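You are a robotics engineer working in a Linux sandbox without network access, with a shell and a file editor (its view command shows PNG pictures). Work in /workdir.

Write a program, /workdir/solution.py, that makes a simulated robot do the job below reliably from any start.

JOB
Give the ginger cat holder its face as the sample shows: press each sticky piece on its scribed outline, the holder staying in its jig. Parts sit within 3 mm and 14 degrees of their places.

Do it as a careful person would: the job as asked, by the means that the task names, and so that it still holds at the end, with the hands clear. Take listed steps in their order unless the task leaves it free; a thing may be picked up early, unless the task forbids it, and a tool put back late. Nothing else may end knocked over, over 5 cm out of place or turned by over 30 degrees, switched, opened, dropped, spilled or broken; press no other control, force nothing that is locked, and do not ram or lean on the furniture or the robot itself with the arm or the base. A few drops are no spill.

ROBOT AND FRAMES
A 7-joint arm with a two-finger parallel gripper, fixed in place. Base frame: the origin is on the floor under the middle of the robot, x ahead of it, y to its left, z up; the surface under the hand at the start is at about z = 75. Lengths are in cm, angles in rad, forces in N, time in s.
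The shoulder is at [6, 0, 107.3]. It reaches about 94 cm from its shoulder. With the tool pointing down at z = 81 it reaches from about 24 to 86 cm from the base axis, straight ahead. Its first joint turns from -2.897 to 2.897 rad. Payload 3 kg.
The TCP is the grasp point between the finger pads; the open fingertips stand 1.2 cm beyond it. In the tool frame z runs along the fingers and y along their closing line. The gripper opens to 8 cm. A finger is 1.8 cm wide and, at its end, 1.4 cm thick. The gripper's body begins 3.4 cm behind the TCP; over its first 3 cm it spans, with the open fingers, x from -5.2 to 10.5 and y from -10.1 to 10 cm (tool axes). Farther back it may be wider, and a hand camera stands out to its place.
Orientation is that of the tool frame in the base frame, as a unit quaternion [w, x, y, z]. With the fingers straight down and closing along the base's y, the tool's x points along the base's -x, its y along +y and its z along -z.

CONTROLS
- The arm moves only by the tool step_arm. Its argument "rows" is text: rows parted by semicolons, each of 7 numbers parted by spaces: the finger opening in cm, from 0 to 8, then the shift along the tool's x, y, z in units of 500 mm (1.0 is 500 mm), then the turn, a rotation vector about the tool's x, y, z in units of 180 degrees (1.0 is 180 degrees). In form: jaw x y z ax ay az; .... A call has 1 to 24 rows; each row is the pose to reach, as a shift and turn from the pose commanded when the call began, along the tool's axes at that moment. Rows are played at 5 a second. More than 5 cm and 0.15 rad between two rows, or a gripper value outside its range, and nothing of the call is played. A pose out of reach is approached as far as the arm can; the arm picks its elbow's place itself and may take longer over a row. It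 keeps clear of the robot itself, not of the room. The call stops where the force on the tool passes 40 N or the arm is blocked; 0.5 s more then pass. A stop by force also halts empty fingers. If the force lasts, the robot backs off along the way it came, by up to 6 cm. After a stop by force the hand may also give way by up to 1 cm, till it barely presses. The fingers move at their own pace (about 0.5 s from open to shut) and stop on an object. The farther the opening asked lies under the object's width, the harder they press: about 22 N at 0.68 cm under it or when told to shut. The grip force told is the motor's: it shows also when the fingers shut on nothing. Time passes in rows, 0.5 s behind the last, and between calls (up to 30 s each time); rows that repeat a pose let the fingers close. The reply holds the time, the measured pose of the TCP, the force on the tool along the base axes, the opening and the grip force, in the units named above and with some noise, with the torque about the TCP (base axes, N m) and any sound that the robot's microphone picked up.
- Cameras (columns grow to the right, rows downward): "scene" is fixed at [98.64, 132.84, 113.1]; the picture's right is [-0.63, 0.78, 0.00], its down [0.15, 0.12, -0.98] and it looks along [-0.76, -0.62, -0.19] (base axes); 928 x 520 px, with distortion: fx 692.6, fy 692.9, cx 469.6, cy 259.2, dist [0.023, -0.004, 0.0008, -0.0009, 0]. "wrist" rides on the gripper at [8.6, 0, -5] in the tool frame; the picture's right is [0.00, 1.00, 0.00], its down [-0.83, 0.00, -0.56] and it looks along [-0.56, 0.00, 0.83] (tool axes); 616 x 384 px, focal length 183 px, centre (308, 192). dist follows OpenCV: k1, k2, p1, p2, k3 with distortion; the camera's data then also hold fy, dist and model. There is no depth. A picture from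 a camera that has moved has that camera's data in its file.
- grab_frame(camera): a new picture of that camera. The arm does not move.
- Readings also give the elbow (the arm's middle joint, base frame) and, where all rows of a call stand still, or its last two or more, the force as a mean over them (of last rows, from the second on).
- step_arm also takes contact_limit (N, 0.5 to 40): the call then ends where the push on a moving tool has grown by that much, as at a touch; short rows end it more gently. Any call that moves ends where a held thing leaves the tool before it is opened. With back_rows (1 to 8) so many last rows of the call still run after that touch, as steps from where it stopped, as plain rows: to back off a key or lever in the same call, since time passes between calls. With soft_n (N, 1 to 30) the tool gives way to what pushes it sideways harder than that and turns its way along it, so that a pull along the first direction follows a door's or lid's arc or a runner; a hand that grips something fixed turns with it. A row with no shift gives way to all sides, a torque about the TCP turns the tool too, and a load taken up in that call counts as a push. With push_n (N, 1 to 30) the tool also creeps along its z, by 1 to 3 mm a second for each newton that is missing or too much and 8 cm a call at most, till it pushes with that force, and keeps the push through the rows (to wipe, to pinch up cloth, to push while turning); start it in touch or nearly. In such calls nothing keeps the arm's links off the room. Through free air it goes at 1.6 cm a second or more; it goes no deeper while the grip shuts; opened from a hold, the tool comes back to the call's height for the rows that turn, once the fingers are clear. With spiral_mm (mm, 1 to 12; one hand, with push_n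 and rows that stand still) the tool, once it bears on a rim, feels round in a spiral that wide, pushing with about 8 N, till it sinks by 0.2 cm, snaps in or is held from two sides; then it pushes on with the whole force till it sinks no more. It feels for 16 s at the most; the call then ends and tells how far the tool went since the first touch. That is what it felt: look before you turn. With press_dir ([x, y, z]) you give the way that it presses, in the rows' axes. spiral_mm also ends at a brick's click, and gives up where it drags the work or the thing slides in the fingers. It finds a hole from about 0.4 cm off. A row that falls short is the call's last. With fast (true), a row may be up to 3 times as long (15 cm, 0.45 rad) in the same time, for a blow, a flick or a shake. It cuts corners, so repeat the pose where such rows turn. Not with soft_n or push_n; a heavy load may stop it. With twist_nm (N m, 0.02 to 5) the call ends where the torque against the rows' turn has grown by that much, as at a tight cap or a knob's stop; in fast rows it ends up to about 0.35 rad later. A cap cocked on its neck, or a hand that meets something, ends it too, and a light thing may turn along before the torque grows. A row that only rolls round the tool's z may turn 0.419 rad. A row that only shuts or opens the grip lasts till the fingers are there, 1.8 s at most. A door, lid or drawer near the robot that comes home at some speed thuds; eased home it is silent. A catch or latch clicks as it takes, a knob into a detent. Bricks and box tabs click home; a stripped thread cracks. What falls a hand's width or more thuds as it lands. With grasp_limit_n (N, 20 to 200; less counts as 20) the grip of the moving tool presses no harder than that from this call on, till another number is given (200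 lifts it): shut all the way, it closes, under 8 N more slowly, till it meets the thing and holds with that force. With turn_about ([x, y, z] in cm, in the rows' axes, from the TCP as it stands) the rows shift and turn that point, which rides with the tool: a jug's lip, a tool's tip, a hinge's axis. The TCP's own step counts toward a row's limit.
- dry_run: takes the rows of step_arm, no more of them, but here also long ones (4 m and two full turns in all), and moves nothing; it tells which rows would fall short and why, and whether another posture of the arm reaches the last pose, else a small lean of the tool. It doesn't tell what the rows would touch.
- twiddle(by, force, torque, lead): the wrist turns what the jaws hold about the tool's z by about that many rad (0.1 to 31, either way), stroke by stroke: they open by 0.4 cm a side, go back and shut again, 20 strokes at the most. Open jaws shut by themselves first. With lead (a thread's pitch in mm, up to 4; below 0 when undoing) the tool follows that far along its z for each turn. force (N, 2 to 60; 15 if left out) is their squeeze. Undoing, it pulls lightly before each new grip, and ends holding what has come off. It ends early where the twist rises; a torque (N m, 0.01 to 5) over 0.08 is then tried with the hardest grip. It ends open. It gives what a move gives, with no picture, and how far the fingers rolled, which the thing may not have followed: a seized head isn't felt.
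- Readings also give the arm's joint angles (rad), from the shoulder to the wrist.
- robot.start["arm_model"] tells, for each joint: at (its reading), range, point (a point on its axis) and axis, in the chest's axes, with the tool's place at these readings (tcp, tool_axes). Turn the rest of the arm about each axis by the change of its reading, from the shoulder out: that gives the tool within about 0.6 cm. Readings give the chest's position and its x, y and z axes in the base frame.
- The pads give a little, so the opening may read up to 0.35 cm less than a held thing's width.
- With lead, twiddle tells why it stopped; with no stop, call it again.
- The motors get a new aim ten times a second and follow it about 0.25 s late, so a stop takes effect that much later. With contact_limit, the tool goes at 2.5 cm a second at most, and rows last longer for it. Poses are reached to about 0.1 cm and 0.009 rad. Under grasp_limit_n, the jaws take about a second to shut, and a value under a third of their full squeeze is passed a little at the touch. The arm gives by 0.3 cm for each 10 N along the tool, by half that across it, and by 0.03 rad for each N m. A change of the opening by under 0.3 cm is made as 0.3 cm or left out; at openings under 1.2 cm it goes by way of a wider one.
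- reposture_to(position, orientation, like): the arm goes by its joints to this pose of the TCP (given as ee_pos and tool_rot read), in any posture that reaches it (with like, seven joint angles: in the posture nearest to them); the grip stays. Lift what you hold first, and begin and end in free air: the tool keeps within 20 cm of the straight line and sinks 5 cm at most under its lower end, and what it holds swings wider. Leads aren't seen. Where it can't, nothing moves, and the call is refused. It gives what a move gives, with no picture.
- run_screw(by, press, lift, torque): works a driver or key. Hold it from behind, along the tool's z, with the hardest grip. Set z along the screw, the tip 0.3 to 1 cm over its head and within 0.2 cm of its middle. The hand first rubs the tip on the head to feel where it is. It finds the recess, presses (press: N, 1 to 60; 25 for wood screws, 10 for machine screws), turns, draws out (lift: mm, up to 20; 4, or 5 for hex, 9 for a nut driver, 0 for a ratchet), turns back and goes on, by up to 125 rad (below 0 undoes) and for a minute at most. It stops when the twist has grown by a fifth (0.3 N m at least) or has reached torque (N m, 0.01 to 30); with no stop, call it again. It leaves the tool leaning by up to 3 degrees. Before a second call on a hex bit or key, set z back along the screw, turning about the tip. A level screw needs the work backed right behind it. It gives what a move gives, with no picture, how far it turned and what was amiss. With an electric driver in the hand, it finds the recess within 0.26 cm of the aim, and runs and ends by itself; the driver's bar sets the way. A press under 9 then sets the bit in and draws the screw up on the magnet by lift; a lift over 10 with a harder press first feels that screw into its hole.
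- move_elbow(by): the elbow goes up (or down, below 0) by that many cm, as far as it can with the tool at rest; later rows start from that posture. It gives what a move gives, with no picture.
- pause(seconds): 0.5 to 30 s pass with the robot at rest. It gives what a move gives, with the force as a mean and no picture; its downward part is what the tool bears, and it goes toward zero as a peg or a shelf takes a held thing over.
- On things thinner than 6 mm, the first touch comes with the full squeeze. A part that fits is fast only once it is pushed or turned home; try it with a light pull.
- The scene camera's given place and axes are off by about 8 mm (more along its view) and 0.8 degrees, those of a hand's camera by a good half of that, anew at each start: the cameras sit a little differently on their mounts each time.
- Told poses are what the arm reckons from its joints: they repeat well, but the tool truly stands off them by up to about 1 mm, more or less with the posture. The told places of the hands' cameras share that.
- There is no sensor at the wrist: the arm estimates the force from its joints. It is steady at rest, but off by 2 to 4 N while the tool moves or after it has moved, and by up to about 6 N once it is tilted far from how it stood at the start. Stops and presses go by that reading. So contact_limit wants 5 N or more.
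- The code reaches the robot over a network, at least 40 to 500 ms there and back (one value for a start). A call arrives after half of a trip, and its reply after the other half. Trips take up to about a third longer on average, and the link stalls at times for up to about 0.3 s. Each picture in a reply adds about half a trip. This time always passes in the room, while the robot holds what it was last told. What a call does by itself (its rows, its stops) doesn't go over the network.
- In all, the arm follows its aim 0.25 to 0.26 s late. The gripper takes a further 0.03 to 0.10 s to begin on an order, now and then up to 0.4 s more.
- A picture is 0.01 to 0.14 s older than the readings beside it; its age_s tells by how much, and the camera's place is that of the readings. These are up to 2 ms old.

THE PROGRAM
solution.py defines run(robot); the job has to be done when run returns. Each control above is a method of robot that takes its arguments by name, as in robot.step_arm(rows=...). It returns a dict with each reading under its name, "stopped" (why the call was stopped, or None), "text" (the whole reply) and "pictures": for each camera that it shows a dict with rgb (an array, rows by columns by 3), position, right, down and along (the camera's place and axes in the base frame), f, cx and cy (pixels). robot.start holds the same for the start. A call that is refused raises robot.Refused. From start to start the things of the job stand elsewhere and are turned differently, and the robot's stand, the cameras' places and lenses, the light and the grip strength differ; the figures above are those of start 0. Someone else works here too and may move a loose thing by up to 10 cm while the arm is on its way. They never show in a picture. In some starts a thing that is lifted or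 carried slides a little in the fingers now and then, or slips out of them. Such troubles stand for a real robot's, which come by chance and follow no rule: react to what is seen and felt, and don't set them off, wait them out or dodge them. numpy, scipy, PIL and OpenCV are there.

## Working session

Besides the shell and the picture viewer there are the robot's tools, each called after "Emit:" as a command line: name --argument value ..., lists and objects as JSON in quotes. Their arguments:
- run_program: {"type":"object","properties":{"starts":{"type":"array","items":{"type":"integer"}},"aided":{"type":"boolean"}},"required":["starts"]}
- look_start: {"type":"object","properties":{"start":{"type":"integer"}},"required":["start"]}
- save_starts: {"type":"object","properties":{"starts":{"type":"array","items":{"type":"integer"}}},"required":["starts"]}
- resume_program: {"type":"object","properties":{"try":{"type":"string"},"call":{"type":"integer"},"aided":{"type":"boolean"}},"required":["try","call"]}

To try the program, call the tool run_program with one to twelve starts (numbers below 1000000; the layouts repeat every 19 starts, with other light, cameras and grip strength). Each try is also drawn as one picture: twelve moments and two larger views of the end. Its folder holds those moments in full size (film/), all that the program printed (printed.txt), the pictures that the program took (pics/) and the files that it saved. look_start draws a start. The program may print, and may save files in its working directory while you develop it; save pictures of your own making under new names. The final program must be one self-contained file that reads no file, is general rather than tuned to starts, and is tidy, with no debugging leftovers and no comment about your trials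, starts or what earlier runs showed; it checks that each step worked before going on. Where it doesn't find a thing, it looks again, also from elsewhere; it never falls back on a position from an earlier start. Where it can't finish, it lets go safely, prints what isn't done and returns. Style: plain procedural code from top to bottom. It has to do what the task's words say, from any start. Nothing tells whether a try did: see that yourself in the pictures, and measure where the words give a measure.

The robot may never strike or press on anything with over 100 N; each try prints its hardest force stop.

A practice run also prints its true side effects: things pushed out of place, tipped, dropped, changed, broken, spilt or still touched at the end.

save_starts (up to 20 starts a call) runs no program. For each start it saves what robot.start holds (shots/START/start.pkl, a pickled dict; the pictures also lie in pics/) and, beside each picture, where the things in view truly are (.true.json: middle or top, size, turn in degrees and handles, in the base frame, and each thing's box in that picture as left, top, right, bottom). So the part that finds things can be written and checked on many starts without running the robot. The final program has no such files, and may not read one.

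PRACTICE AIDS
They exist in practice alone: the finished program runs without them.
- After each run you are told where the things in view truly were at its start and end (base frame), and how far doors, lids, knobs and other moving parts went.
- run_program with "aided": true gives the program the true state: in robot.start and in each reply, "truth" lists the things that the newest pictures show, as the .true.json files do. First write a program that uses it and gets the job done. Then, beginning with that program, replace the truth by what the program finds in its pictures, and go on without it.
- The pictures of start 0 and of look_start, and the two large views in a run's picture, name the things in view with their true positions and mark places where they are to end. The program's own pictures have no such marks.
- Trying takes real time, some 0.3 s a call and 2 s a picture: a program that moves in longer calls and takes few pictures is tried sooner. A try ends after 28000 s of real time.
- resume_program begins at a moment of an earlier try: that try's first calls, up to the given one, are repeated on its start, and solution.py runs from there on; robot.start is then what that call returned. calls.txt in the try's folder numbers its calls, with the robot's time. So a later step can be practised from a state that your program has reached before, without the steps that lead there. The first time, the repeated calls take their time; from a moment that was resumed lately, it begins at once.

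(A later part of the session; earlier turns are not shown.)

```bash
cd /workdir; cp main.py solution.py; cp main.py dev/main_v6.py; wc -l solution.py; sed -n 1,380p solution.py
```

```text
1089 solution.py
"""Gives the ginger cat holder its face.

The hand camera is calibrated on the holder's scribed outlines. Each piece is then found, laid on
its outline, checked, pressed on with the shut fingertips and checked again.

Lengths are in cm. The holder's frame has its origin in the holder's middle, +y towards the ears;
the sample's easel stands on its -x side. A piece's pose is (x, y, z of its underside, yaw). A hand
pose is (x, y, z, yaw, lean): yaw points to the camera's side, lean tips the hand over to that side.
"""
from collections import namedtuple

import cv2
import numpy as np
from scipy.ndimage import uniform_filter1d
from scipy.optimize import least_squares, minimize
from scipy.spatial.transform import Rotation

DEG = np.pi / 180
UP = np.array([0, 0, 1.0, 0, 0])
CAMERA = np.array([8.6, 0, -5.0])   # the hand camera in the tool frame
EDGE = np.array([0.88, 0, 1.22])    # the fingertips' edge on the camera's side
FINGER = np.array([0.88, 1.4])      # half a finger's width, and its thickness
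BODY = np.array([(-5.2, y, -4.4) for y in (-1.8, 0, 1.8)] + [(x, y, -3.4) for x in (5, 7, 9, 10.5) for y in (-2, 2)]
                + [(x, y, -3.4) for x in (-2.9, 0, 2.9) for y in np.linspace(-10.1, 10.1, 17)])
WRIST = np.array([0, 0, -22.0])
WRIST_RANGE = 152 * DEG
SHOULDER = np.array([6.0, 0])
ELBOW_UP = (0, 0, 2.25, 0, .9, 0)   # the joints after the first one in an easy posture
REACH = 78.0                        # from the shoulder to the wrist, seen from above
TABLE = 75.0
JIG_HEIGHT = 1.2                    # the holder's top over the table, until it has been felt
POST_RISE = 0.2                     # the rest's posts over the holder's top
THICK = 0.3
CARRY = 1.0                         # the height over the holder at which pieces are carried
AISLE = 8.2                         # the x of the bare strip between the jig and the rest
LIMITS = (.77, .83, .9, 1.1)        # the share of the allowed error that is accepted, turn by turn
PRESS_FORCE = 16.0
SPRING = 0.057                      # how far the arm gives for each newton of a press
SKEW = 0.3                          # how far it then gives outwards, for each cm upwards
SILHOUETTE = np.array([(-5.2, -4.25), (5.2, -4.25), (5.2, 2.5), (4.55, 4.3), (1.75, 2.5),
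                       (-1.75, 2.5), (-4.55, 4.3), (-5.2, 2.5)])
SQUARE = np.array([(-1, -1), (1, -1), (1, 1), (-1, 1)])
JIG = SQUARE * (6.2, 5.4) + (0, .1)
JIG_STOPS = [SQUARE * (5.95, 2.2) + (0, -.6), SQUARE * (1.2, .3) + (0, 2.9), SQUARE * (3, .3) + (0, -4.6)]
REST_MARGIN = SQUARE * (1.9, 2.8) + (0, -.5)    # how far the rest's plate stands out round its posts

# corners and radius: its face; period: the turn after which it looks alike; hue: log r/g, log b/g;
# squeeze and slack: the opening under its width that holds it, and over its width that frees it;
# post: the half sizes of the post it stands on; sink: how far the fingertips go below it there.
Kind = namedtuple('Kind', 'corners radius period hue squeeze slack post sink')
KINDS = {
    'ear': Kind([(-.766, -.4), (.766, -.4), (0, .8)], .095, 120 * DEG, (.38, .05), .3, .35, (.4, .4), .04),
    'nose': Kind([(-.395, .197), (0, -.394), (.395, .197)], .21, 120 * DEG, (.42, -.1), .3, .35, (.4, .4), 0),
    'eye': Kind([(0, 0)], .65, 5 * DEG, (-.22, -.55), .3, .35, (.4, .4), 0),
    'whisker': Kind([(-1.17, 0), (1.17, 0)], .225, 180 * DEG, None, .45, .24, (.8, .2), -.05),
}

# twist: the hand's yaw less the piece's; ahead: how far the fingertips' edge lies past the piece's
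# middle; sink: how far it lies below the piece's underside.
Grip = namedtuple('Grip', 'twist lean ahead sink', defaults=(0, 0, .88, 0))

# The outlines, from the far side to the near one. The grips keep the hand off the easel and the other
# pieces; spot is where the piece is pressed, from its middle.
Slot = namedtuple('Slot', 'name kind x y turn grip spot', defaults=(Grip(), (0, 0)))
FACE = [
    Slot('left ear', 'ear', -3.9, 2.59, 14 * DEG, Grip(lean=20 * DEG, ahead=.35)),
    Slot('left eye', 'eye', -1.8, .69, 0, Grip(twist=-15 * DEG)),
    Slot('lower left whisker', 'whisker', -2.8, -2.815, 14 * DEG),
    Slot('upper left whisker', 'whisker', -3, -1.115, -10 * DEG, Grip(lean=20 * DEG, ahead=-.85), (0, .2)),
    Slot('nose', 'nose', 0, -1.28, 0),
    Slot('right ear', 'ear', 3.9, 2.59, -14 * DEG),
    Slot('right eye', 'eye', 1.8, .69, 0, Grip(twist=15 * DEG)),
    Slot('lower right whisker', 'whisker', 2.8, -2.815, -14 * DEG),
    Slot('upper right whisker', 'whisker', 3, -1.115, -170 * DEG, Grip(ahead=-.85), (-.7, -.25)),
]

# Camera places in the holder's frame: x, y, height over the holder, the hand's yaw.
CALIBRATION_VIEWS = [(-2, 0, 16, -170 * DEG), (0, -4, 15, -90 * DEG), (6, -3, 13, -50 * DEG),
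                     (7, 4, 15, 40 * DEG), (4, 0, 11.5, 0)]
CLOSE_VIEW = (7.8, 0, 8.5, 0)
FACE_VIEWS = [(0, -2.5, 13, -90 * DEG), (3, 0, 12, 0)]
SEARCH_PLACES = [(15, 0), (15, 11), (15, -11), (3, 0), (27, 0), (2, -12), (2, 12)]

# Hand poses that lead an arm which is behind the robot's mast round its inner side to the front.
ROUND_MAST = np.array([(-38, 18, 120, 230 * DEG, 0), (-29, 0, 120, 310 * DEG, 0), (-16, 0, 120, 0, 0),
                       (-7, 2, 120, 350 * DEG, 0), (4, 13, 120, 280 * DEG, 0)])


class Trouble(Exception):
    """The job can't be carried on."""


# ---------------------------------------------------------------- geometry

def rot2(angle):
    return np.array([[np.cos(angle), -np.sin(angle)], [np.sin(angle), np.cos(angle)]])


def wrap(angle, period=2 * np.pi):
    return (angle + period / 2) % period - period / 2


def ramp(value, zero, one):
    return np.clip((value - zero) / (one - zero), 0, 1)


def at_height(xy, z):
    return np.concatenate([xy, np.broadcast_to(z, xy.shape[:-1])[..., None]], -1)


def plane_grid(centre, z, half, step, yaw=0.0):
    ticks = np.arange(-round(half / step), round(half / step) + 1) * step
    return at_height(np.stack(np.meshgrid(ticks, ticks), -1) @ rot2(yaw).T + centre[:2], z)


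def rim(kind, step=0.05):
    """Points round a piece's edge, and the outward normals there."""
    corners, radius = np.array(KINDS[kind].corners, float), KINDS[kind].radius
    headings = np.linspace(0, 2 * np.pi, 721) + 1e-3
    normals = np.c_[np.cos(headings), np.sin(headings)]
    points = corners[(normals @ corners.T).argmax(1)] + radius * normals
    length = np.r_[0, np.cumsum(np.linalg.norm(np.diff(points, axis=0), axis=1))]
    even = np.arange(0, length[-1], step)
    return [np.column_stack([np.interp(even, length, v) for v in a.T]) for a in (points, normals)]


RIMS = {kind: rim(kind) for kind in KINDS}


def rim_at(kind, pose):
    points, normals = (a @ rot2(pose[3]).T for a in RIMS[kind])
    return points + pose[:2], normals


def turned_towards(pose, yaw, period):
    """The pose that looks the same and whose yaw is nearest to a given one."""
    return np.append(pose[:3], yaw + wrap(pose[3] - yaw, period))


def hand_axes(yaw, lean=0.0):
    return Rotation.from_euler('ZXY', [yaw, np.pi, -lean]).as_matrix()


def hand_with(point, tool_point, yaw, lean=0.0):
    """The hand pose that brings a point of the tool to a point in the room."""
    return np.array([*(point - hand_axes(yaw, lean) @ tool_point), yaw, lean])


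def bearing(place):
    return np.arctan2(place[1] - SHOULDER[1], place[0] - SHOULDER[0])


def easy_yaw(hand):
    """The yaw in the middle of the wrist's range at this place."""
    return bearing(hand) + 225 * DEG


def give(hand, force):
    """How far the hand gives way when it presses down with a force."""
    return SPRING * force * np.array([*rot2(bearing(hand)) @ [SKEW, 0], 1, 0, 0])


def within_reach(hand):
    """A hand pose, drawn in towards the shoulder if need be."""
    out = (hand[:3] + hand_axes(*hand[3:]) @ WRIST)[:2] - SHOULDER
    return hand - np.append(out * max(0, 1 - REACH / np.linalg.norm(out)), [0, 0, 0])


def from_holder(state, xy):
    return state['holder'][:2] + np.asarray(xy) @ rot2(state['holder'][2]).T


def to_holder(state, xy):
    return (xy[..., :2] - state['holder'][:2]) @ rot2(state['holder'][2])


def place_of(state, slot):
    xy = from_holder(state, state['outlines'][FACE.index(slot)])
    return np.array([*xy, state['top'], state['holder'][2] + slot.turn])


def offset_from(state, slot, piece):
    """How far a piece lies off its outline, in the holder's frame: x, y and turn."""
    miss = piece - place_of(state, slot)
    return np.append(miss[:2] @ rot2(state['holder'][2]), wrap(miss[3]))


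def error(offset):
    """An offset as a share of what the job allows."""
    return max(np.linalg.norm(offset[:2]) / .3, abs(offset[2]) / (14 * DEG))


def mounted(state):
    """The kinds and poses of the pieces that lie on their outlines."""
    return [(slot.kind, place_of(state, slot) + [*rot2(state['holder'][2]) @ offset[:2], 0, offset[2]])
            for slot, offset in state['lying'].items()]


def is_among(pose, others):
    return any(np.linalg.norm(pose[:2] - other[:2]) < .7 for other in others)


def is_mounted(state, kind, pose):
    return is_among(pose, [at for other, at in mounted(state) if (other == 'whisker') == (kind == 'whisker')])


def over_holder(state, pose):
    return cv2.pointPolygonTest(np.float32(SILHOUETTE), tuple(map(float, to_holder(state, pose))), False) > 0


def over_jig(state, pose):
    return np.abs(to_holder(state, pose)).max() < 7


def on_post(state, pose):
    return pose[2] > state['top'] - .18 and not over_jig(state, pose)


def hits_easel(state, hand):
    points = hand[:3] + BODY @ hand_axes(*hand[3:]).T
    x, y = to_holder(state, points).T
    return np.any((x < -7.8) & (y < 4.5) & (points[:, 2] - state['top'] < np.minimum(1.36 * y + 6.6, 9)))


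# ---------------------------------------------------------------- pictures

def project(pic, points):
    d = points - pic['position']
    z = np.maximum(d @ pic['along'], 1e-3)
    x, y = d @ pic['right'] / z, d @ pic['down'] / z
    if 'dist' in pic:
        k1, k2, p1, p2, k3 = pic['dist']
        r = np.minimum(x * x + y * y, 1.5)
        gain = 1 + k1 * r + k2 * r * r + k3 * r ** 3
        x, y = (x * gain + 2 * p1 * x * y + p2 * (r + 2 * x * x),
                y * gain + 2 * p2 * x * y + p1 * (r + 2 * y * y))
    return np.stack([pic['cx'] + pic['f'] * x, pic['cy'] + pic.get('fy', pic['f']) * y], -1)


def at_pixels(image, uv):
    uv = np.clip(uv - 0.5, -9, 4000).astype(np.float32)
    return cv2.remap(image, uv[..., 0], uv[..., 1], cv2.INTER_LINEAR)


def sample(pic, image, points):
    """An image's values at a two-dimensional array of points in the room."""
    return at_pixels(image, project(pic, points))


def remounted(pic, mount):
    """The picture with its camera shifted and turned by the mount's error."""
    axes = np.column_stack([pic['right'], pic['down'], pic['along']])
    right, down, along = (axes @ Rotation.from_rotvec(mount[3:]).as_matrix()).T
    return dict(pic, position=pic['position'] + axes @ mount[:3], right=right, down=down, along=along)


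def climb(score, steps):
    """The offsets from zero at which a score is highest."""
    simplex = np.vstack([np.zeros(len(steps)), np.diag(steps)])
    return minimize(lambda v: -score(v), simplex[0], method='Nelder-Mead',
                    options=dict(initial_simplex=simplex, xatol=1e-3, fatol=1e-3)).x


def peaks(score, count, apart):
    score = score.copy()
    for _ in range(count):
        row, column = np.unravel_index(score.argmax(), score.shape)
        yield score[row, column], (row, column)
        cv2.circle(score, (int(column), int(row)), apart, -9, -1)


# ---------------------------------------------------------------- seeing the holder

def ginger(rgb):
    r, g, b = np.moveaxis(rgb.astype(np.float32) + 4, -1, 0)
    return ramp(b / r, .45, .32) * ramp(g / r, .72, .62) * ramp(g / r, .25, .33) * ramp(r, 35, 60)


def ginger_spots(pic, z):
    """The places within reach that look most ginger, the best first."""
    grid = plane_grid(np.zeros(2), z, 88, 0.4)
    score = cv2.blur(sample(pic, ginger(pic['rgb']), grid), (17, 17))
    out = np.linalg.norm(grid[..., :2] - SHOULDER, axis=-1)
    return [grid[at][:2] for value, at in peaks(score * (out > 25) * (out < REACH + 6), 3, 25) if value > 0.1]


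def match_silhouette(pic, near, z, half):
    """The best match of the holder's shape: its score and its x, y and yaw."""
    step = 0.2
    grid = plane_grid(near, z, half, step)
    image = sample(pic, ginger(pic['rgb']), grid)
    matches = []
    for yaw in np.arange(0, 360, 4) * DEG:
        mask = np.zeros((81, 81), np.float32)
        cv2.fillPoly(mask, [np.int32((SILHOUETTE @ rot2(yaw).T / step + 40) * 16)], 1, shift=4)
        band = cv2.dilate(mask, cv2.getStructuringElement(cv2.MORPH_ELLIPSE, (13, 13))) - mask
        score, at = next(peaks(cv2.filter2D(image, -1, mask / mask.sum() - band / band.sum()), 1, 1))
        matches.append((score, np.array([*grid[at][:2], yaw])))
    return max(matches, key=lambda match: match[0])


def marks(pic):
    """Thin dark lines on ginger ground, and that ground."""
    smooth = cv2.GaussianBlur(pic['rgb'], (0, 0), .6)
    closed = cv2.morphologyEx(smooth, cv2.MORPH_CLOSE, np.ones((5, 5), np.uint8))
    depth = np.log(closed[..., 0] + np.float32(8)) - np.log(smooth[..., 0] + np.float32(8))
    ground = cv2.erode(ginger(closed), np.ones((3, 3), np.uint8))
    return np.minimum(depth, .2) * ground, ground


def find_outline(pic, dark, kind, near, z, yaw, reach):
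    """The pixel at which the middle of a scribed outline shows."""
    step, half = .03, 56
    points, normals = RIMS[kind]
    stencil = np.zeros((2 * half + 1, 2 * half + 1), np.float32)
    cv2.polylines(stencil, [np.int32(((points - .05 * normals) / step + half) * 16)], True, 1, shift=4)
    stencil = cv2.GaussianBlur(stencil, (0, 0), 1.8) - cv2.GaussianBlur(stencil, (0, 0), 4.4)
    image = sample(pic, dark, plane_grid(near, z, half * step + reach, step, yaw))
    score = cv2.matchTemplate(image, stencil, cv2.TM_CCORR)
    score = cv2.resize(score, None, fx=5, fy=5, interpolation=cv2.INTER_CUBIC)
    shift = (np.array(cv2.minMaxLoc(score)[3]) - (len(score) - 1) / 2) * step / 5
    return project(pic, at_height(near + rot2(yaw) @ shift, z))


def calibrate(state, pics):
    """Fits the camera's mount, the outlines and the holder's pose to views of the bare holder."""
    top, nominal = state['top'], np.array([(slot.x, slot.y) for slot in FACE])
    pics = [pic['raw'] for pic in pics]
    darks = [marks(pic)[0] for pic in pics]
    poses = [match_silhouette(pic, state['holder'], top, 10)[1] for pic in pics]
    guesses = [nominal @ rot2(pose[2]).T + pose[:2] for pose in poses]
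    mount, outlines, yaw = np.zeros(6), guesses[-1], poses[-1][2]
    for reach in (.55, .3, .15):
        seen = np.array([[find_outline(remounted(pic, mount), dark, slot.kind, xy, top, yaw + slot.turn, reach)
                          for slot, xy in zip(FACE, guess)] for pic, dark, guess in zip(pics, darks, guesses)])

        def misses(v):
            points = at_height(v[6:].reshape(-1, 2), top)
            pixels = np.array([project(remounted(pic, v[:6]), points) for pic in pics])
            return np.r_[(pixels - seen).ravel(), .6 * v[:3], 30 * v[3:6]]

        fit = least_squares(misses, np.r_[mount, outlines.ravel()], loss='soft_l1', f_scale=.4)
        mount, outlines = fit.x[:6], fit.x[6:].reshape(-1, 2)
        guesses = [outlines] * len(pics)
        yaw = np.angle(np.vdot((nominal - nominal.mean(0)) @ [1, 1j], outlines @ [1, 1j]))
    centre = outlines.mean(0) - rot2(yaw) @ nominal.mean(0)
    if np.abs(fit.fun[:-6]).reshape(len(pics), -1).mean(1).max() > 0.6:
        return False
    grid = plane_grid(centre, top, 5.2, .04, yaw)
    pattern = np.median([sample(remounted(pic, mount), dark, grid) for pic, dark in zip(pics, darks)], 0)
    state.update(mount=mount, holder=np.array([*centre, yaw]), outlines=(outlines - centre) @ rot2(yaw),
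                 pattern=pattern - cv2.GaussianBlur(pattern, (0, 0), 6))
    return True


def match_marks(state, pic, dark, ground, reach):
    """Lays the holder's stitches and outlines over a picture: how well they agree, and x, y, yaw and rise."""
    step, top, pattern, last = .04, state['top'], state['pattern'], state['holder']
    tries = []
    for yaw in last[2] + np.linspace(-5, 5, 5) * reach * DEG:
        score = cv2.matchTemplate(sample(pic, dark, plane_grid(last, top, 5.2 + reach, step, yaw)), pattern, cv2.TM_CCORR)
        _, value, _, at = cv2.minMaxLoc(score)
        tries.append((value, np.array([*(last[:2] + rot2(yaw) @ (np.array(at) - len(score) // 2) * step), yaw, 0])))
    pose = max(tries, key=lambda t: t[0])[1]
    strong = pattern > .3 * pattern.max()
    points = plane_grid(np.zeros(2), top, 5.2, step)[strong][None, :, :2]
    free = np.eye(4)
    free[3, :2] = (last[:2] - pic['position'][:2]) / (top - pic['position'][2])

    def agreement(v):
        x, y, yaw, rise = pose + v @ free
        seen = sample(pic, dark, at_height(points @ rot2(yaw).T + [x, y], top + rise))[0]
        return seen @ pattern[strong] / (1 + 4 * rise ** 2)

    pose = pose + climb(agreement, [.03, .03, .01, .05]) @ free
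    grid = plane_grid(pose, top + pose[3], 5.2, step, pose[2])
    visible = sample(pic, ground, grid) > .5
    if visible.mean() < .1:
        return 0, pose
    return np.nan_to_num(np.corrcoef(sample(pic, dark, grid)[visible], pattern[visible])[0, 1]), pose
```

```bash
cd /workdir; sed -n 380,760p solution.py
```

```text
    return np.nan_to_num(np.corrcoef(sample(pic, dark, grid)[visible], pattern[visible])[0, 1]), pose


def track_holder(state, pic):
    """Updates the holder's pose, and the picture's height over it; tells whether the holder was found."""
    seen = marks(pic)
    near, far = (match_marks(state, pic, *seen, reach) for reach in (.24, .8))
    score, pose = far if far[0] > max(near[0] + .1, .5) else near
    if score < .4 or abs(pose[3]) > .25:
        return False
    state['holder'] = pose[:3]
    pic['position'] = pic['position'] - [0, 0, pose[3]]
    return True


# ---------------------------------------------------------------- seeing the pieces

def likeness(pic, kind):
    """An image that is higher by about 1 on pieces of a kind than beside them."""
    if kind not in pic:
        r, g, b = np.moveaxis(np.log(cv2.GaussianBlur(pic['rgb'].astype(np.float32), (0, 0), .6) + 8), -1, 0)
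        u, v = r - g, b - g
        if KINDS[kind].hue is None:
            pic[kind] = 2 * g - 2 * ramp(v, -.24, .1) - 3 * ramp(v, -.35, -.8) - 3 * np.maximum(abs(u - .03) - .08, 0)
        else:
            hue_u, hue_v = KINDS[kind].hue
            pic[kind] = ramp(hue_u * u + hue_v * v - abs(hue_u * v - hue_v * u), 0, hue_u ** 2 + hue_v ** 2)
    return pic[kind]


def far_side(pic, points, normals):
    """Where a piece shows its upper edge against the ground; elsewhere it shows its lower one."""
    return np.sum((pic['position'][:2] - points) * normals, 1) < 0


def clearness(pic, kind, pose):
    """How well the weakest parts of a piece's edge show, from about 0 to 1."""
    points, normals = rim_at(kind, pose)
    pairs = np.array([at_height(points - .2 * normals, pose[2] + THICK),
                      at_height(points + .2 * normals, pose[2] + THICK * far_side(pic, points, normals))])
    inside, outside = sample(pic, likeness(pic, kind), pairs)
    contrast = np.minimum(np.minimum(inside, np.median(inside)) - outside, 1)
    return np.sort(uniform_filter1d(contrast, 5, mode='wrap'))[:len(contrast) // 16].mean()


def spot_pieces(pic, kind, near, z, half, count):
    """Rough poses of what looks like a piece lying at about this height, the best first."""
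    step, pad = .1, 18
    grid = plane_grid(near, z + THICK / 2, half + pad * step, step)
    image = cv2.GaussianBlur(sample(pic, likeness(pic, kind), grid), (0, 0), .6)
    size = len(image) - 2 * pad
    points, normals = (a[np.linspace(0, len(a), 14, endpoint=False).astype(int)] for a in RIMS[kind])
    turns = np.arange(0, KINDS[kind].period - 1e-6, 7.5 * DEG)
    scores = []
    for turn in turns:
        inner, outer = (np.int32(np.round((points + w * normals) @ rot2(turn).T / step)) + pad for w in (-.17, .22))
        contrast = np.minimum([image[j:j + size, i:i + size] - image[l:l + size, k:k + size]
                               for (i, j), (k, l) in zip(inner, outer)], 1)
        scores.append((contrast.mean(0) + contrast.min(0)) / 2)
    best = np.argmax(scores, 0)
    return [np.array([*grid[row + pad, column + pad, :2], z, turns[best[row, column]]])
            for value, (row, column) in peaks(np.max(scores, 0), count, 10) if value > .15]


def trace_edge(pic, kind, pose):
    """A piece's edge as seen round a pose: its heights, its pixels and its weighted normals."""
    points, normals = rim_at(kind, pose)
    heights = THICK * far_side(pic, points, normals)
    uv, beside = (project(pic, at_height(points + w * normals @ rot2(np.pi / 2), pose[2] + heights)) for w in (0, .01))
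    outward = (beside - uv) @ rot2(np.pi / 2) / np.linalg.norm(beside - uv, axis=1, keepdims=True)
    steps = np.linspace(-3, 4, 15)
    profiles = at_pixels(likeness(pic, kind), uv[:, None] + outward[:, None] * steps[:, None])
    fall = np.maximum(-np.diff(profiles, axis=1), 0) ** 2
    strength = fall.sum(1, keepdims=True) + 1e-6
    offsets = fall @ (steps[1:] + steps[:-1])[:, None] / 2 / strength
    return heights, uv + outward * offsets, outward, np.minimum(np.sqrt(strength[:, 0] / np.median(strength)), 1)


def edge_misses(pic, kind, pose, edge):
    """By how many pixels a pose's edge lies outside a traced one."""
    heights, seen, outward, _ = edge
    return np.sum((project(pic, at_height(rim_at(kind, pose)[0], pose[2] + heights)) - seen) * outward, 1)


def fit_piece(pics, kind, pose):
    """Refines a pose on the edge that shows, which blur may swell; with two views its height as well."""
    free = np.eye(4)[[True, True, len(pics) > 1, kind != 'eye']]
    for _ in range(4):
        edges = [trace_edge(pic, kind, pose) for pic in pics]

        def misses(v):
            moved = pose + v[1:] @ free
            rows = [edge[3] * (edge_misses(pic, kind, moved, edge) + v[0]) for pic, edge in zip(pics, edges)]
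            return np.concatenate([v[1:], *rows])

        step = least_squares(misses, np.zeros(len(free) + 1), loss='soft_l1', f_scale=.4, max_nfev=12).x
        pose = pose + np.clip(step[1:], -.4, .4) @ free
    return pose


def right_way_round(pic, kind, pose):
    """An ear's or a nose's pose with its longest side as the base. In doubt, the pose stays as it is."""
    fits = []
    for thirds in range(3):
        turned = fit_piece([pic], kind, pose + [0, 0, 0, thirds * 120 * DEG])
        edge = trace_edge(pic, kind, turned)
        misses = edge_misses(pic, kind, turned, edge)
        fits.append((np.average(abs(misses - np.median(misses)), weights=edge[3]) * (1.3 if thirds else 1), turned))
    return min(fits, key=lambda fit: fit[0])[1]


def piece_near(pic, kind, near, half):
    """The piece nearest to an expected pose, with the yaw that is nearest to that pose's; or None."""
    found = []
    for pose in spot_pieces(pic, kind, near, near[2], half, 3):
        pose = fit_piece([pic], kind, turned_towards(pose, near[3], KINDS[kind].period))
        if clearness(pic, kind, pose) > .33:
            found.append(pose)
    return min(found, key=lambda pose: np.linalg.norm(pose[:2] - near[:2]), default=None)


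def has_colour(state, pic, kind, pose):
    """Tells a whisker from pale lines and edges, by the colour of the first one that was found."""
    if kind != 'whisker':
        return True
    line = at_height(pose[:2] + np.outer(np.linspace(-1, 1, 9), rot2(pose[3])[:, 0]), pose[2] + THICK)
    r, g, b = np.log(np.median(sample(pic, pic['rgb'], line[None])[0], 0) + 8)
    tint = np.array([r - g, b - g])
    miss = np.linalg.norm(tint - state.setdefault('cream', tint))
    return on_post(state, pose) and miss < .25 or miss < .17 * clearness(pic, kind, pose)


def pieces_in(state, pics, kind, near, half):
    """The loose pieces that show in both of two views, the clearest first."""
    found = []
    for rough in spot_pieces(pics[0], kind, near, state['top'], half, 20):
        if to_holder(state, rough)[0] < -7:
            continue
        ray = np.append(rough[:3] + [0, 0, THICK / 2] - pics[0]['position'], 0)
        along_ray = [rough + ray * rise / ray[2] for rise in np.arange(-1.6, .7, .1)]
        pose = fit_piece(pics, kind, max(along_ray, key=lambda pose: clearness(pics[1], kind, pose)))
        clear = [clearness(pic, kind, pose) for pic in pics]
        if min(clear) > .25 and sum(clear) > .7 and -1.5 < pose[2] - state['top'] < .9:
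            if not is_mounted(state, kind, pose) and not is_among(pose, [other for _, other in found]):
                found.append((sum(clear), pose))
    found = [pose for _, pose in sorted(found, key=lambda entry: -entry[0])]
    return [pose for pose in found if any(has_colour(state, pic, kind, pose) for pic in pics)]


# ---------------------------------------------------------------- choosing a grip

def across(kind, twist):
    """A piece's width between the fingers, and where the middle of that width lies."""
    spread = RIMS[kind][0] @ rot2(twist)[:, 1]
    return np.ptp(spread), (spread.max() + spread.min()) / 2


def grip_pose(kind, piece, grip):
    yaw = piece[3] + grip.twist
    xy = piece[:2] + rot2(yaw) @ [grip.ahead, across(kind, grip.twist)[1]]
    return hand_with(at_height(xy, piece[2] - grip.sink), EDGE, yaw, grip.lean)


def grips_for(kind):
    """The grips in which the fingers cover the two places where they first meet the piece."""
    ways = [(0, ahead) for ahead in (.88, .6, 1.15, .3, 1.45, 0, 1.75, -.4, 2.15, -.85, 2.6, -1.05)]
    ways += [(20 * DEG, ahead) for ahead in (.35, -.85, -1.05)]
    grips = []
    for twist in np.radians([0, 75, 90, 105, 180, 255, 270, 285] if kind == 'whisker' else range(0, 360, 15)):
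        x, y = (RIMS[kind][0] @ rot2(twist)).T
        for lean, ahead in ways:
            covered = y[(x < ahead - .12) & (x > ahead - (.7 if lean else 1.64))]
            if len(covered) and np.ptp(covered) > np.ptp(y) - .005:
                grips.append(Grip(twist, lean, ahead))
    return grips


def rest_plate(state, posts):
    """The outline of the plate that the posts stand on."""
    turn = rot2(state['rest yaw'])
    xy = np.array(posts)[:, :2] @ turn
    return (np.where(SQUARE < 0, xy.min(0), xy.max(0)) + REST_MARGIN) @ turn.T


def obstacles(state, piece):
    """Points along the upper edges of what stands round a piece."""
    top = state['top']
    loose, posts = ([(kind, pose) for kind in KINDS for pose in state[name][kind]] for name in ('loose', 'posts'))
    pieces = mounted(state) + [(kind, pose) for kind, pose in loose if not is_among(pose, [piece])]
    blocks = [(from_holder(state, SILHOUETTE), top), (from_holder(state, JIG), top - .4)]
    blocks += [(from_holder(state, stop), top - .1) for stop in JIG_STOPS]
    blocks += [(SQUARE * KINDS[kind].post @ rot2(post[3]).T + post[:2], post[2]) for kind, post in posts]
    if standing := [pose for _, pose in loose + posts if on_post(state, pose)]:
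        blocks.append((rest_plate(state, standing), top - .6))
    return np.vstack([at_height(rim_at(kind, pose)[0], pose[2] + THICK) for kind, pose in pieces] +
                     [at_height(np.vstack(np.linspace(xy, np.roll(xy, 1, 0), 60)), z) for xy, z in blocks])


def opening_for(state, kind, piece, grip):
    return across(kind, grip.twist)[0] + (1 if on_post(state, piece) else .45 if over_jig(state, piece) else .6)


def room_for(state, points, kind, piece, grip, opening):
    """How far the fingers stay from all obstacles in this grip; far below 0 if the hand can't get there."""
    hand = grip_pose(kind, piece, grip)
    if abs(wrap(hand[3] - easy_yaw(hand))) > WRIST_RANGE or hits_easel(state, hand):
        return -9
    if (within_reach(hand) != hand).any() or grip.lean and piece[2] < state['top'] - .3:
        return -9
    x, y, z = ((points[points[:, 2] > piece[2] + .15] - hand[:3]) @ hand_axes(*hand[3:])).T
    depth = EDGE[2] - z
    apart = np.max([abs(x) - FINGER[0], abs(y) - opening / 2 - FINGER[1], -3 * depth], 0)
    return np.min(apart - .2 * np.maximum(depth - THICK, 0), initial=1)


def plan_transfer(state, slot, piece):
    """A grip, the turn from the slot's pose at which to lay the piece, and a post if it must be parked first.

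    None if no grip has room enough. A piece that lies well enough to be left is not worth a tight grip.
    """
    kind, points = slot.kind, obstacles(state, piece)
    flips = (0, np.pi) if kind == 'whisker' else (0,)
    targets = [(flip, None) for flip in flips]
    if not on_post(state, piece):
        free = [post for post in state['posts'][kind] if not is_among(post, state['loose'][kind])]
        targets += [(flip, post) for flip in flips for post in free[-2:]]
    failures = [hand for at, hand in state['failed'] if is_among(piece, [at])]
    own = [slot.grip._replace(twist=slot.grip.twist + flip) for flip in flips]
    needed = -1 if on_post(state, piece) else -.15
    if error(offset_from(state, slot, piece)) < .95:
        needed = .02 + .1 * len(failures)
    plans = []
    for grip in own + grips_for(kind):
        room = min(room_for(state, points, kind, piece, grip, opening_for(state, kind, piece, grip)), .2)
        if room < needed:
            continue
        hand, width = grip_pose(kind, piece, grip), across(kind, grip.twist)[0]
        cost = .1 * width + .02 * abs(grip.ahead - FINGER[0]) + .05 * grip.lean + .001 * abs(wrap(hand[3] - easy_yaw(hand)))
        cost += sum(.5 * np.exp(-np.linalg.norm((hand - tried)[:2]) - 2 * abs(wrap(hand[3] - tried[3], np.pi)))
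                    for tried in failures)
        for flip, post in targets:
            target = (place_of(state, slot) if post is None else post) + [0, 0, 0, flip]
            least = min(room, room_for(state, points, kind, target, grip, width + KINDS[kind].slack))
            bonus = 0 if post is not None else .3 if grip is own[flips.index(flip)] else .08
            plans.append((3 * least + bonus - cost, grip, flip, post))
    score, *plan = max(plans, key=lambda plan: plan[0], default=[-9])
    return plan if score > -5 else None


# ---------------------------------------------------------------- moving the arm

def note(state, reply):
    w, x, y, z = reply['tool_rot']
    axes = Rotation.from_quat([x, y, z, w]).as_matrix()
    hand = np.array([*reply['ee_pos'], np.arctan2(axes[1, 0], axes[0, 0]), np.arcsin(-axes[2, 0])])
    state.update(hand=hand, axes=axes, gap=reply['finger_gap'], stopped=reply.get('stopped'),
                 joints=reply['joint angles'], force=np.array(reply.get('mean force', reply['force'])))


def path_through(poses, step):
    """Evenly spaced hand poses from the first of some to the last, within the wrist's range."""
    poses = [np.array([*pose[:3], easy_yaw(pose) + wrap(pose[3] - easy_yaw(pose)), pose[4]]) for pose in poses]
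    path = []
    for start, end in zip(poses, poses[1:]):
        rows = max(1, np.linalg.norm((end - start)[:3]) / step, np.linalg.norm((end - start)[3:]) / .135)
        path += list(np.linspace(start, end, int(np.ceil(rows)) + 1)[1:])
    return path or poses


def move(robot, state, *goals, jaw=None, step=3.5, rest=1, **options):
    """Goes through hand poses; tells whether it got there without a stop."""
    if jaw is not None:
        state['jaw'] = jaw
    path = path_through([state['hand'], *goals], step)
    path += [path[-1]] * rest
    for first in range(0, len(path), 24):
        rows = []
        for pose in path[first:first + 24]:
            shift = state['axes'].T @ (pose[:3] - state['hand'][:3])
            turn = Rotation.from_matrix(state['axes'].T @ hand_axes(*pose[3:])).as_rotvec()
            rows.append(' '.join('%.6f' % v for v in (state['jaw'], *shift / 50, *turn / np.pi)))
        reply = robot.step_arm(rows=';'.join(rows), **options)
        note(state, reply)
        if reply['stopped'] or np.linalg.norm(state['hand'][:3] - pose[:3]) > 1.5:
            return False
    return True


def settle(robot, state, goal, step):
    """Goes down to a pose, feeling its way, and takes out what the arm falls short; False at a touch."""
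    for _ in range(2):
        if not move(robot, state, goal, step=step, contact_limit=6):
            return False
        if np.abs(state['hand'] - goal)[:3].max() < .09:
            break
    return True


def raised(hand, z):
    return np.array([hand[0], hand[1], max(hand[2], z), hand[3], hand[4]])


def route(state, goal, height, via=()):
    """Up, across and down: the fingertips cross this high over the holder, or higher to clear the easel."""
    tips = (hand_axes(0, abs(goal[4])) @ EDGE)[2]
    for z in state['top'] + height - tips + np.arange(0, 12, 2):
        up, *between, over = [raised(pose, z) for pose in (state['hand'], *via, goal)]
        if not any(hits_easel(state, hand) for hand in path_through([up, *between, over], 1)):
            break
    return [up] * int(z > state['hand'][2] + .05) + between + [over] * int(z > goal[2] + .05) + [goal]


def travel(robot, state, goal, height, **options):
    """A move through free air, as far as the arm reaches. After a stop it is tried once more, higher up."""
    if state['hand'][2] < state['top'] + 2.2:
        move(robot, state, raised(state['hand'], state['top'] + 2.6), step=1)
    for extra in (0, 6):
        move(robot, state, *route(state, goal, height + extra), **options)
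        if not state['stopped']:
            return
    raise Trouble('the arm was stopped on its way')


def swing(robot, state, goal, like):
    """Goes to a hand pose by the joints, ending near some joint angles; False if there is no way."""
    x, y, z, w = Rotation.from_matrix(hand_axes(*goal[3:])).as_quat().tolist()
    try:
        note(state, robot.reposture_to(position=goal[:3].tolist(), orientation=[w, x, y, z],
                                       like=[float(angle) for angle in like]))
    except robot.Refused:
        return False
    return True


def swing_over(robot, state, goal):
    """A move high over the bench that ends with the elbow up, whatever the arm's posture was."""
    elbow_up = [bearing(goal), *ELBOW_UP]
    move(robot, state, raised(state['hand'], goal[2]))
    if swing(robot, state, goal, elbow_up):
        return
    if state['hand'][0] < 0 < state['hand'][1]:
        for pose in ROUND_MAST:
            if not swing(robot, state, pose, state['joints']):
                break
    if not swing(robot, state, goal, elbow_up):
        move(robot, state, goal)


def feel_down(robot, state, lowest):
    """Lowers the hand until it touches, and makes sure by a light push; False if it meets nothing."""
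    for _ in range(4):
        if move(robot, state, lowest, step=.05, contact_limit=5):
            break
        stop = state['hand']
        move(robot, state, stop - give(stop, 5), rest=2)
        if stop[2] - state['hand'][2] < .12:
            return True
    return False


def set_jaw(robot, state, opening):
    move(robot, state, jaw=opening, rest=2)


def holding(state):
    return state['jaw'] + .1 < state['gap'] < 3 and 'left the tool' not in (state['stopped'] or '')


def look(robot, state):
    """A picture of the hand camera, placed in the frame of the arm's readings."""
    pic = dict(robot.grab_frame(camera='wrist')['pictures']['wrist'])
    state['offsets'].append(pic['position'] - state['hand'][:3] - state['axes'] @ CAMERA)
    pic['position'] = pic['position'] - np.median(state['offsets'], 0)
    return dict(remounted(pic, state['mount']), raw=pic)


def look_from(robot, state, x, y, height, yaw, lean=0.0):
    """Looks from a place in the holder's frame; empty fingers are opened out of the way."""
    camera = at_height(from_holder(state, (x, y)), state['top'] + height)
    goal = within_reach(hand_with(camera, CAMERA, state['holder'][2] + yaw, lean))
    travel(robot, state, goal, 5.3, jaw=None if holding(state) else 8)
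```

```bash
cd /workdir; sed -n 760,1120p solution.py
```

```text
    travel(robot, state, goal, 5.3, jaw=None if holding(state) else 8)
    return look(robot, state)


# ---------------------------------------------------------------- the job

def find_holder(robot, state):
    """Finds the holder roughly: in the scene camera, then from above."""
    for count, turn in enumerate((0, -30 * DEG, 50 * DEG), 1):
        scene = robot.grab_frame(camera='scene')['pictures']['scene']
        for spot in ginger_spots(scene, state['top'])[:count]:
            xy = spot - rot2(bearing(spot)) @ [8, 0]
            swing_over(robot, state, within_reach(np.array([*xy, state['top'] + 24, bearing(spot) + np.pi + turn, 0])))
            score, pose = match_silhouette(look(robot, state), spot, state['top'], 24)
            if score > .65:
                state['holder'] = pose
                return
    raise Trouble('the ginger holder was not found')


def learn_holder(robot, state):
    """Calibrates the hand camera on the holder and feels the holder's height."""
    for _ in range(3):
        find_holder(robot, state)
        pics = [look_from(robot, state, *view) for view in CALIBRATION_VIEWS]
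        if not calibrate(state, pics):
            continue
        pic = look_from(robot, state, *CLOSE_VIEW)
        if not track_holder(state, pic):
            continue
        pics.append(pic)
        touch = hand_with(at_height(from_holder(state, (.9, 0)), state['top']), EDGE, state['holder'][2])
        set_jaw(robot, state, 0)
        move(robot, state, touch + .3 * UP, step=.4, contact_limit=6)
        felt = feel_down(robot, state, touch - .6 * UP) and abs(state['hand'][2] - touch[2]) < .8
        if felt:
            state['top'] = state['hand'][2] - EDGE[2]
        move(robot, state, state['hand'] + 2.3 * UP)
        if felt and calibrate(state, pics):
            return
    raise Trouble('the outlines on the holder could not be measured')


def view_face(robot, state, view=FACE_VIEWS[0]):
    """A picture of the holder from above. The holder is looked for anew if it has been moved."""
    for _ in range(3):
        pic = look_from(robot, state, *view)
        if track_holder(state, pic):
            return pic
        relocate_holder(robot, state)
    raise Trouble('the holder was lost from view')


def relocate_holder(robot, state):
    for view in ((0, -6, 22, -90 * DEG), (6, 0, 22, 0)):
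        score, pose = match_silhouette(look_from(robot, state, *view), state['holder'], state['top'], 20)
        if score > .5:
            state['holder'] = pose
            return
    find_holder(robot, state)


def search_pieces(robot, state, x, y, half=19):
    """Adds the pieces round a place in the holder's frame to the lists of loose ones."""
    pics = [look_from(robot, state, max(x, 3) + dx, y - 2, 17, -90 * DEG, -15 * DEG) for dx in (-3, 3)]
    for kind, loose in state['loose'].items():
        found = pieces_in(state, pics, kind, from_holder(state, (x, y)), half)
        loose += [pose for pose in sorted(found, key=lambda pose: not on_post(state, pose)) if not is_among(pose, loose)]


def search_stray(robot, state, kind, near):
    """Looks for a piece round the place where it was last known to be, and lists it as the next one to take."""
    known = list(state['loose'][kind])
    search_pieces(robot, state, *to_holder(state, near), 9)
    new = sorted(state['loose'][kind][len(known):], key=lambda pose: np.linalg.norm(pose[:2] - near[:2]))
    state['loose'][kind] = new[:1] + known + new[1:]


def look_at_piece(robot, state, slot, pose):
    """A picture from close above a loose piece, with the hand turned ready to take it."""
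    above = hand_with(at_height(pose[:2], state['top'] + 9.5), CAMERA - [1.5, 0, 0], pose[3] + slot.grip.twist)
    while hits_easel(state, above):
        above[2] += 1
    travel(robot, state, within_reach(above), 1.8, jaw=across(slot.kind, 0)[0] + 1)
    return look(robot, state)


def measure_piece(robot, state, slot, pose):
    """The exact pose of a piece that was seen from afar; None if it is not there."""
    liked = {'whisker': easy_yaw(pose), 'eye': state['rest yaw']}.get(slot.kind, state['holder'][2])
    pose = turned_towards(pose, state['holder'][2] + slot.turn if over_jig(state, pose) else liked, KINDS[slot.kind].period)
    pose[2] = state['top'] + POST_RISE if on_post(state, pose) else state['top'] if over_holder(state, pose) else pose[2]
    for view in FACE_VIEWS if over_jig(state, pose) else [None]:
        pic = view_face(robot, state, view) if view else look_at_piece(robot, state, slot, pose)
        piece = piece_near(pic, slot.kind, pose, 1 if view else 1.5)
        if piece is not None and has_colour(state, pic, slot.kind, piece):
            return right_way_round(pic, slot.kind, piece) if slot.kind in ('ear', 'nose') else piece
    return None


def next_piece(robot, state, slot):
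    """The pose of a loose piece for this slot, measured just now; None if the search finds none."""
    for place in (None, *SEARCH_PLACES):
        if place:
            search_pieces(robot, state, *place)
        while state['loose'][slot.kind]:
            rough = state['loose'][slot.kind].pop(0)
            if sum(is_among(rough, [at]) for at, _ in state['failed']) > 3:
                continue
            piece = measure_piece(robot, state, slot, rough)
            if piece is not None and not is_mounted(state, slot.kind, piece):
                if slot.kind in ('ear', 'nose') and on_post(state, piece):
                    state['rest yaw'] = piece[3]
                return piece
    return None


def put_back(robot, state, height=CARRY):
    """Lets go of what is held, where it was taken."""
    if move(robot, state, *route(state, state['taken at'] + .5 * UP, height), step=2.5):
        move(robot, state, state['taken at'], step=.15, contact_limit=5)
    set_jaw(robot, state, state['gap'] + .4)
    move(robot, state, raised(state['hand'], state['top'] + 3), step=.6)


def comes_free(robot, state):
    """Twists a piece loose from the holder and lifts it a little; False if the holder is seen to come along."""
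    in_view = track_holder(state, look(robot, state))
    hand, before = state['hand'], state['holder']
    twist = np.array([0, 0, 0, 5 * DEG, 0])
    move(robot, state, hand + twist + .03 * UP, hand - twist + .1 * UP, hand + twist + .25 * UP, hand + .7 * UP, step=.2)
    if not in_view or track_holder(state, look(robot, state)) and error(state['holder'] - before) < 1.2:
        return True
    state['holder'] = before
    return False


def pick(robot, state, kind, piece, grip):
    """Grips a piece; unless it is on a post, the fingertips feel for the ground. Gives the grip made, or None."""
    width, opening = across(kind, grip.twist)[0], opening_for(state, kind, piece, grip)
    posted, known = on_post(state, piece), over_holder(state, piece)
    goal = grip_pose(kind, piece, grip._replace(sink=KINDS[kind].sink + .06 * (grip.lean > 0) if posted else 0))
    ready = goal + (max(piece[2], state['top']) + 1 - piece[2]) * UP
    travel(robot, state, ready, 2.5, jaw=opening, step=2.5)
    if posted:
        arrived = settle(robot, state, goal, .35)
    else:
        arrived = (settle(robot, state, goal + (.45 if known else .8) * UP, .35)
                   and not move(robot, state, goal - UP, step=.08, contact_limit=5)
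                   and state['hand'][2] - goal[2] < (.16 if known else .3))
    if arrived:
        edge = state['hand'][:3] + state['axes'] @ EDGE
        made = grip._replace(ahead=((edge[:2] - piece[:2]) @ rot2(goal[3]))[0],
                             sink=piece[2] - edge[2] if posted or known else 0)
        state['taken at'] = state['hand']
        set_jaw(robot, state, max(width - KINDS[kind].squeeze, 0))
        if holding(state) and abs(state['gap'] - width + .05) < .17:
            if not known or comes_free(robot, state):
                return made
            put_back(robot, state, 0)
            return None
        set_jaw(robot, state, opening)
    move(robot, state, raised(state['hand'], ready[2] + .5), step=1)
    return None


def level_way(state, kind, piece, target):
    """Poses on the way from the rest to an outline: between the posts, squarely over the edges, and turned
    only over the holder. A piece that falls on a post or an edge is apt to land on its back.
    """
    along, aside = rot2(state['rest yaw']).T
    way = [piece[:2] - 1.3 * along + (2.9 if kind == 'whisker' else -2.4) * aside] if on_post(state, piece) else []
    lane = way[0] if way else piece[:2]
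    out = to_holder(state, lane)[0] - AISLE
    if out < -1.7:
        return []
    y = np.clip(to_holder(state, target)[1], -2, .5)
    way += [lane - out * along, *from_holder(state, [(AISLE, y), (3.3, y)])]
    return [np.r_[xy, piece[2:]] for xy in way] + [np.r_[way[-1], target[2:]]] * (kind == 'whisker')


def carry(robot, state, goal, via=()):
    """Carries the held piece low to a hand pose; tells whether it is still held."""
    start = state['hand']
    near = np.linalg.norm((goal - start)[:2]) < 1 and abs(wrap(goal[3] - start[3])) < .5
    up, *way = route(state, goal, .6 if near else CARRY, via)
    if move(robot, state, up, step=1, rest=0) and way:
        move(robot, state, *way, step=2.5)
    back = (start - state['hand'])[:2]
    state['let go at'] = state['hand'][:2] + back * min(1, 3 / (np.linalg.norm(back) + .01))
    if holding(state) and state['stopped']:
        raise Trouble('the arm was stopped on its way')
    return holding(state)


def lay(robot, state, slot, piece, grip, flip, post):
    """Lets the held piece go just over its outline or a post; tells whether it got that far."""
    def target():
        return (place_of(state, slot) if post is None else post) + [0, 0, 0, flip]

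    def goal():
        return grip_pose(slot.kind, target(), grip._replace(sink=min(grip.sink, 0) - .06))

    via = level_way(state, slot.kind, piece, target()) if post is None else []
    if not carry(robot, state, goal() + .55 * UP, [grip_pose(slot.kind, pose, grip) for pose in via]):
        return False
    if post is None and not track_holder(state, look(robot, state)):
        view_face(robot, state)
        if not carry(robot, state, goal() + .55 * UP):
            return False
    if np.linalg.norm((goal() - state['hand'])[:2]) > .2:
        move(robot, state, goal() + .5 * UP, step=.5)
    settle(robot, state, goal(), .15)
    state['let go at'] = state['hand'][:2]
    set_jaw(robot, state, across(slot.kind, grip.twist)[0] + KINDS[slot.kind].slack)
    move(robot, state, state['hand'] + .4 * UP, state['hand'] + 1.6 * UP, step=.4)
    return True


def pieces_on_face(robot, state, slots):
    """The poses of the pieces on or close by some slots. What does not show is looked for from a second place."""
    found = {}
    for view in FACE_VIEWS:
        missing = [slot for slot in slots if slot not in found]
        if missing:
            pic = view_face(robot, state, view)
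            poses = [piece_near(pic, slot.kind, place_of(state, slot), .9) for slot in missing]
            found.update((slot, pose) for slot, pose in zip(missing, poses) if pose is not None)
    return found


def piece_as_laid(robot, state, slot):
    """The pose of the piece on or close by a slot, or None. If in doubt, it is looked at from above."""
    pic = look(robot, state)
    piece = piece_near(pic, slot.kind, place_of(state, slot), .9) if track_holder(state, pic) else None
    if piece is not None and error(offset_from(state, slot, piece)) < (.4 if slot.grip.lean else .55):
        return piece
    return pieces_on_face(robot, state, [slot]).get(slot)


def press(robot, state, slot, piece):
    """Presses a piece on with the shut fingertips; tells whether the force was reached."""
    yaw, lean = state['holder'][2] + slot.turn + slot.grip.twist, slot.grip.lean
    spot = at_height(piece[:2] + rot2(yaw) @ slot.spot, state['top'] + THICK)
    touch = hand_with(spot, EDGE if lean else EDGE * [0, 0, 1], yaw, lean)
    if np.linalg.norm((touch - state['hand'])[:3]) > 3 or abs(wrap(yaw - state['hand'][3])) > .5:
        travel(robot, state, touch + 1.3 * UP, 2.5)
    move(robot, state, raised(touch, state['hand'][2]), touch + .5 * UP, jaw=0, step=.6, rest=2)
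    idle = state['force']
    move(robot, state, touch + .1 * UP, step=.2, rest=0)
    push = give(touch, PRESS_FORCE)
    move(robot, state, touch, touch - push, step=.15, rest=7)
    force = (state['force'] - idle)[2]
    move(robot, state, state['hand'] + push, state['hand'] + push + 2.1 * UP, step=.5)
    return force > .6 * PRESS_FORCE


def transfer(robot, state, slot, piece):
    """Takes a piece to its outline and gives its pose there. Otherwise it ends in the list of loose ones."""
    close = is_among(piece, [place_of(state, slot)])
    plan = plan_transfer(state, slot, piece)
    if plan is None and close:
        return piece
    wanted, flip, post = plan or (slot.grip, 0, None)
    grip = pick(robot, state, slot.kind, piece, wanted) if plan else None
    if grip is None:
        state['failed'].append((piece, grip_pose(slot.kind, piece, wanted)))
        if close:
            return pieces_on_face(robot, state, [slot]).get(slot)
        search_stray(robot, state, slot.kind, piece)
        return None
    if on_post(state, piece):
        state['posts'][slot.kind].append(piece)
    laid = lay(robot, state, slot, piece, grip, flip, post)
    if laid and post is not None:
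        state['posts'][slot.kind] = [other for other in state['posts'][slot.kind] if other is not post]
        state['loose'][slot.kind].insert(0, post)
        return None
    piece = piece_as_laid(robot, state, slot) if laid else None
    if piece is None:
        search_stray(robot, state, slot.kind, state['let go at'])
    return piece


def mount_piece(robot, state, slot, piece, limit):
    """Brings a piece onto a slot, sets it right until its error is under a limit, and presses it."""
    for _ in range(4):
        if piece is None:
            piece = next_piece(robot, state, slot)
        if piece is None:
            return False
        if error(offset_from(state, slot, piece)) > limit:
            piece = transfer(robot, state, slot, piece)
        if piece is not None and error(offset_from(state, slot, piece)) <= limit:
            return press(robot, state, slot, piece)
    return False


def make_face(robot, state):
    """Mounts piece after piece and checks the face each time. What is off or has shifted gets another turn."""
    turns, found = dict.fromkeys(FACE, 0), {}
    while to_do := [slot for slot in FACE if slot not in state['pressed'] and turns[slot] < len(LIMITS)]:
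        current = to_do[0]
        limit = LIMITS[turns[current]]
        turns[current] += 1
        state['lying'].pop(current, None)
        pressed = mount_piece(robot, state, current, found.get(current), limit - .1)
        found = pieces_on_face(robot, state, [slot for slot in FACE if turns[slot]])
        state['lying'] = {slot: offset_from(state, slot, piece) for slot, piece in found.items()}
        if pressed and current in state['lying'] and error(state['lying'][current]) < limit:
            state['pressed'][current] = state['lying'][current]
        state['pressed'] = {slot: offset for slot, offset in state['pressed'].items() if slot in state['lying']
                            and error(state['lying'][slot] - offset) < .35 and error(state['lying'][slot]) < .97}


def run(robot):
    state = {'jaw': 8.0, 'top': TABLE + JIG_HEIGHT, 'mount': np.zeros(6), 'offsets': [], 'failed': [],
             'loose': {kind: [] for kind in KINDS}, 'posts': {kind: [] for kind in KINDS}, 'lying': {}, 'pressed': {}}
    note(state, robot.start)
    try:
        learn_holder(robot, state)
        state['rest yaw'] = state['holder'][2]
        make_face(robot, state)
    except (Trouble, robot.Refused) as trouble:
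        print('Stopped:', trouble)
    if holding(state) and 'taken at' in state:
        put_back(robot, state)
    move(robot, state, raised(state['hand'], state['top'] + 18), step=2)
    missing = [slot.name for slot in FACE if slot not in state['pressed']]
    print('Not done: ' + ', '.join(missing) if missing else 'All nine pieces are pressed on their outlines.')
```

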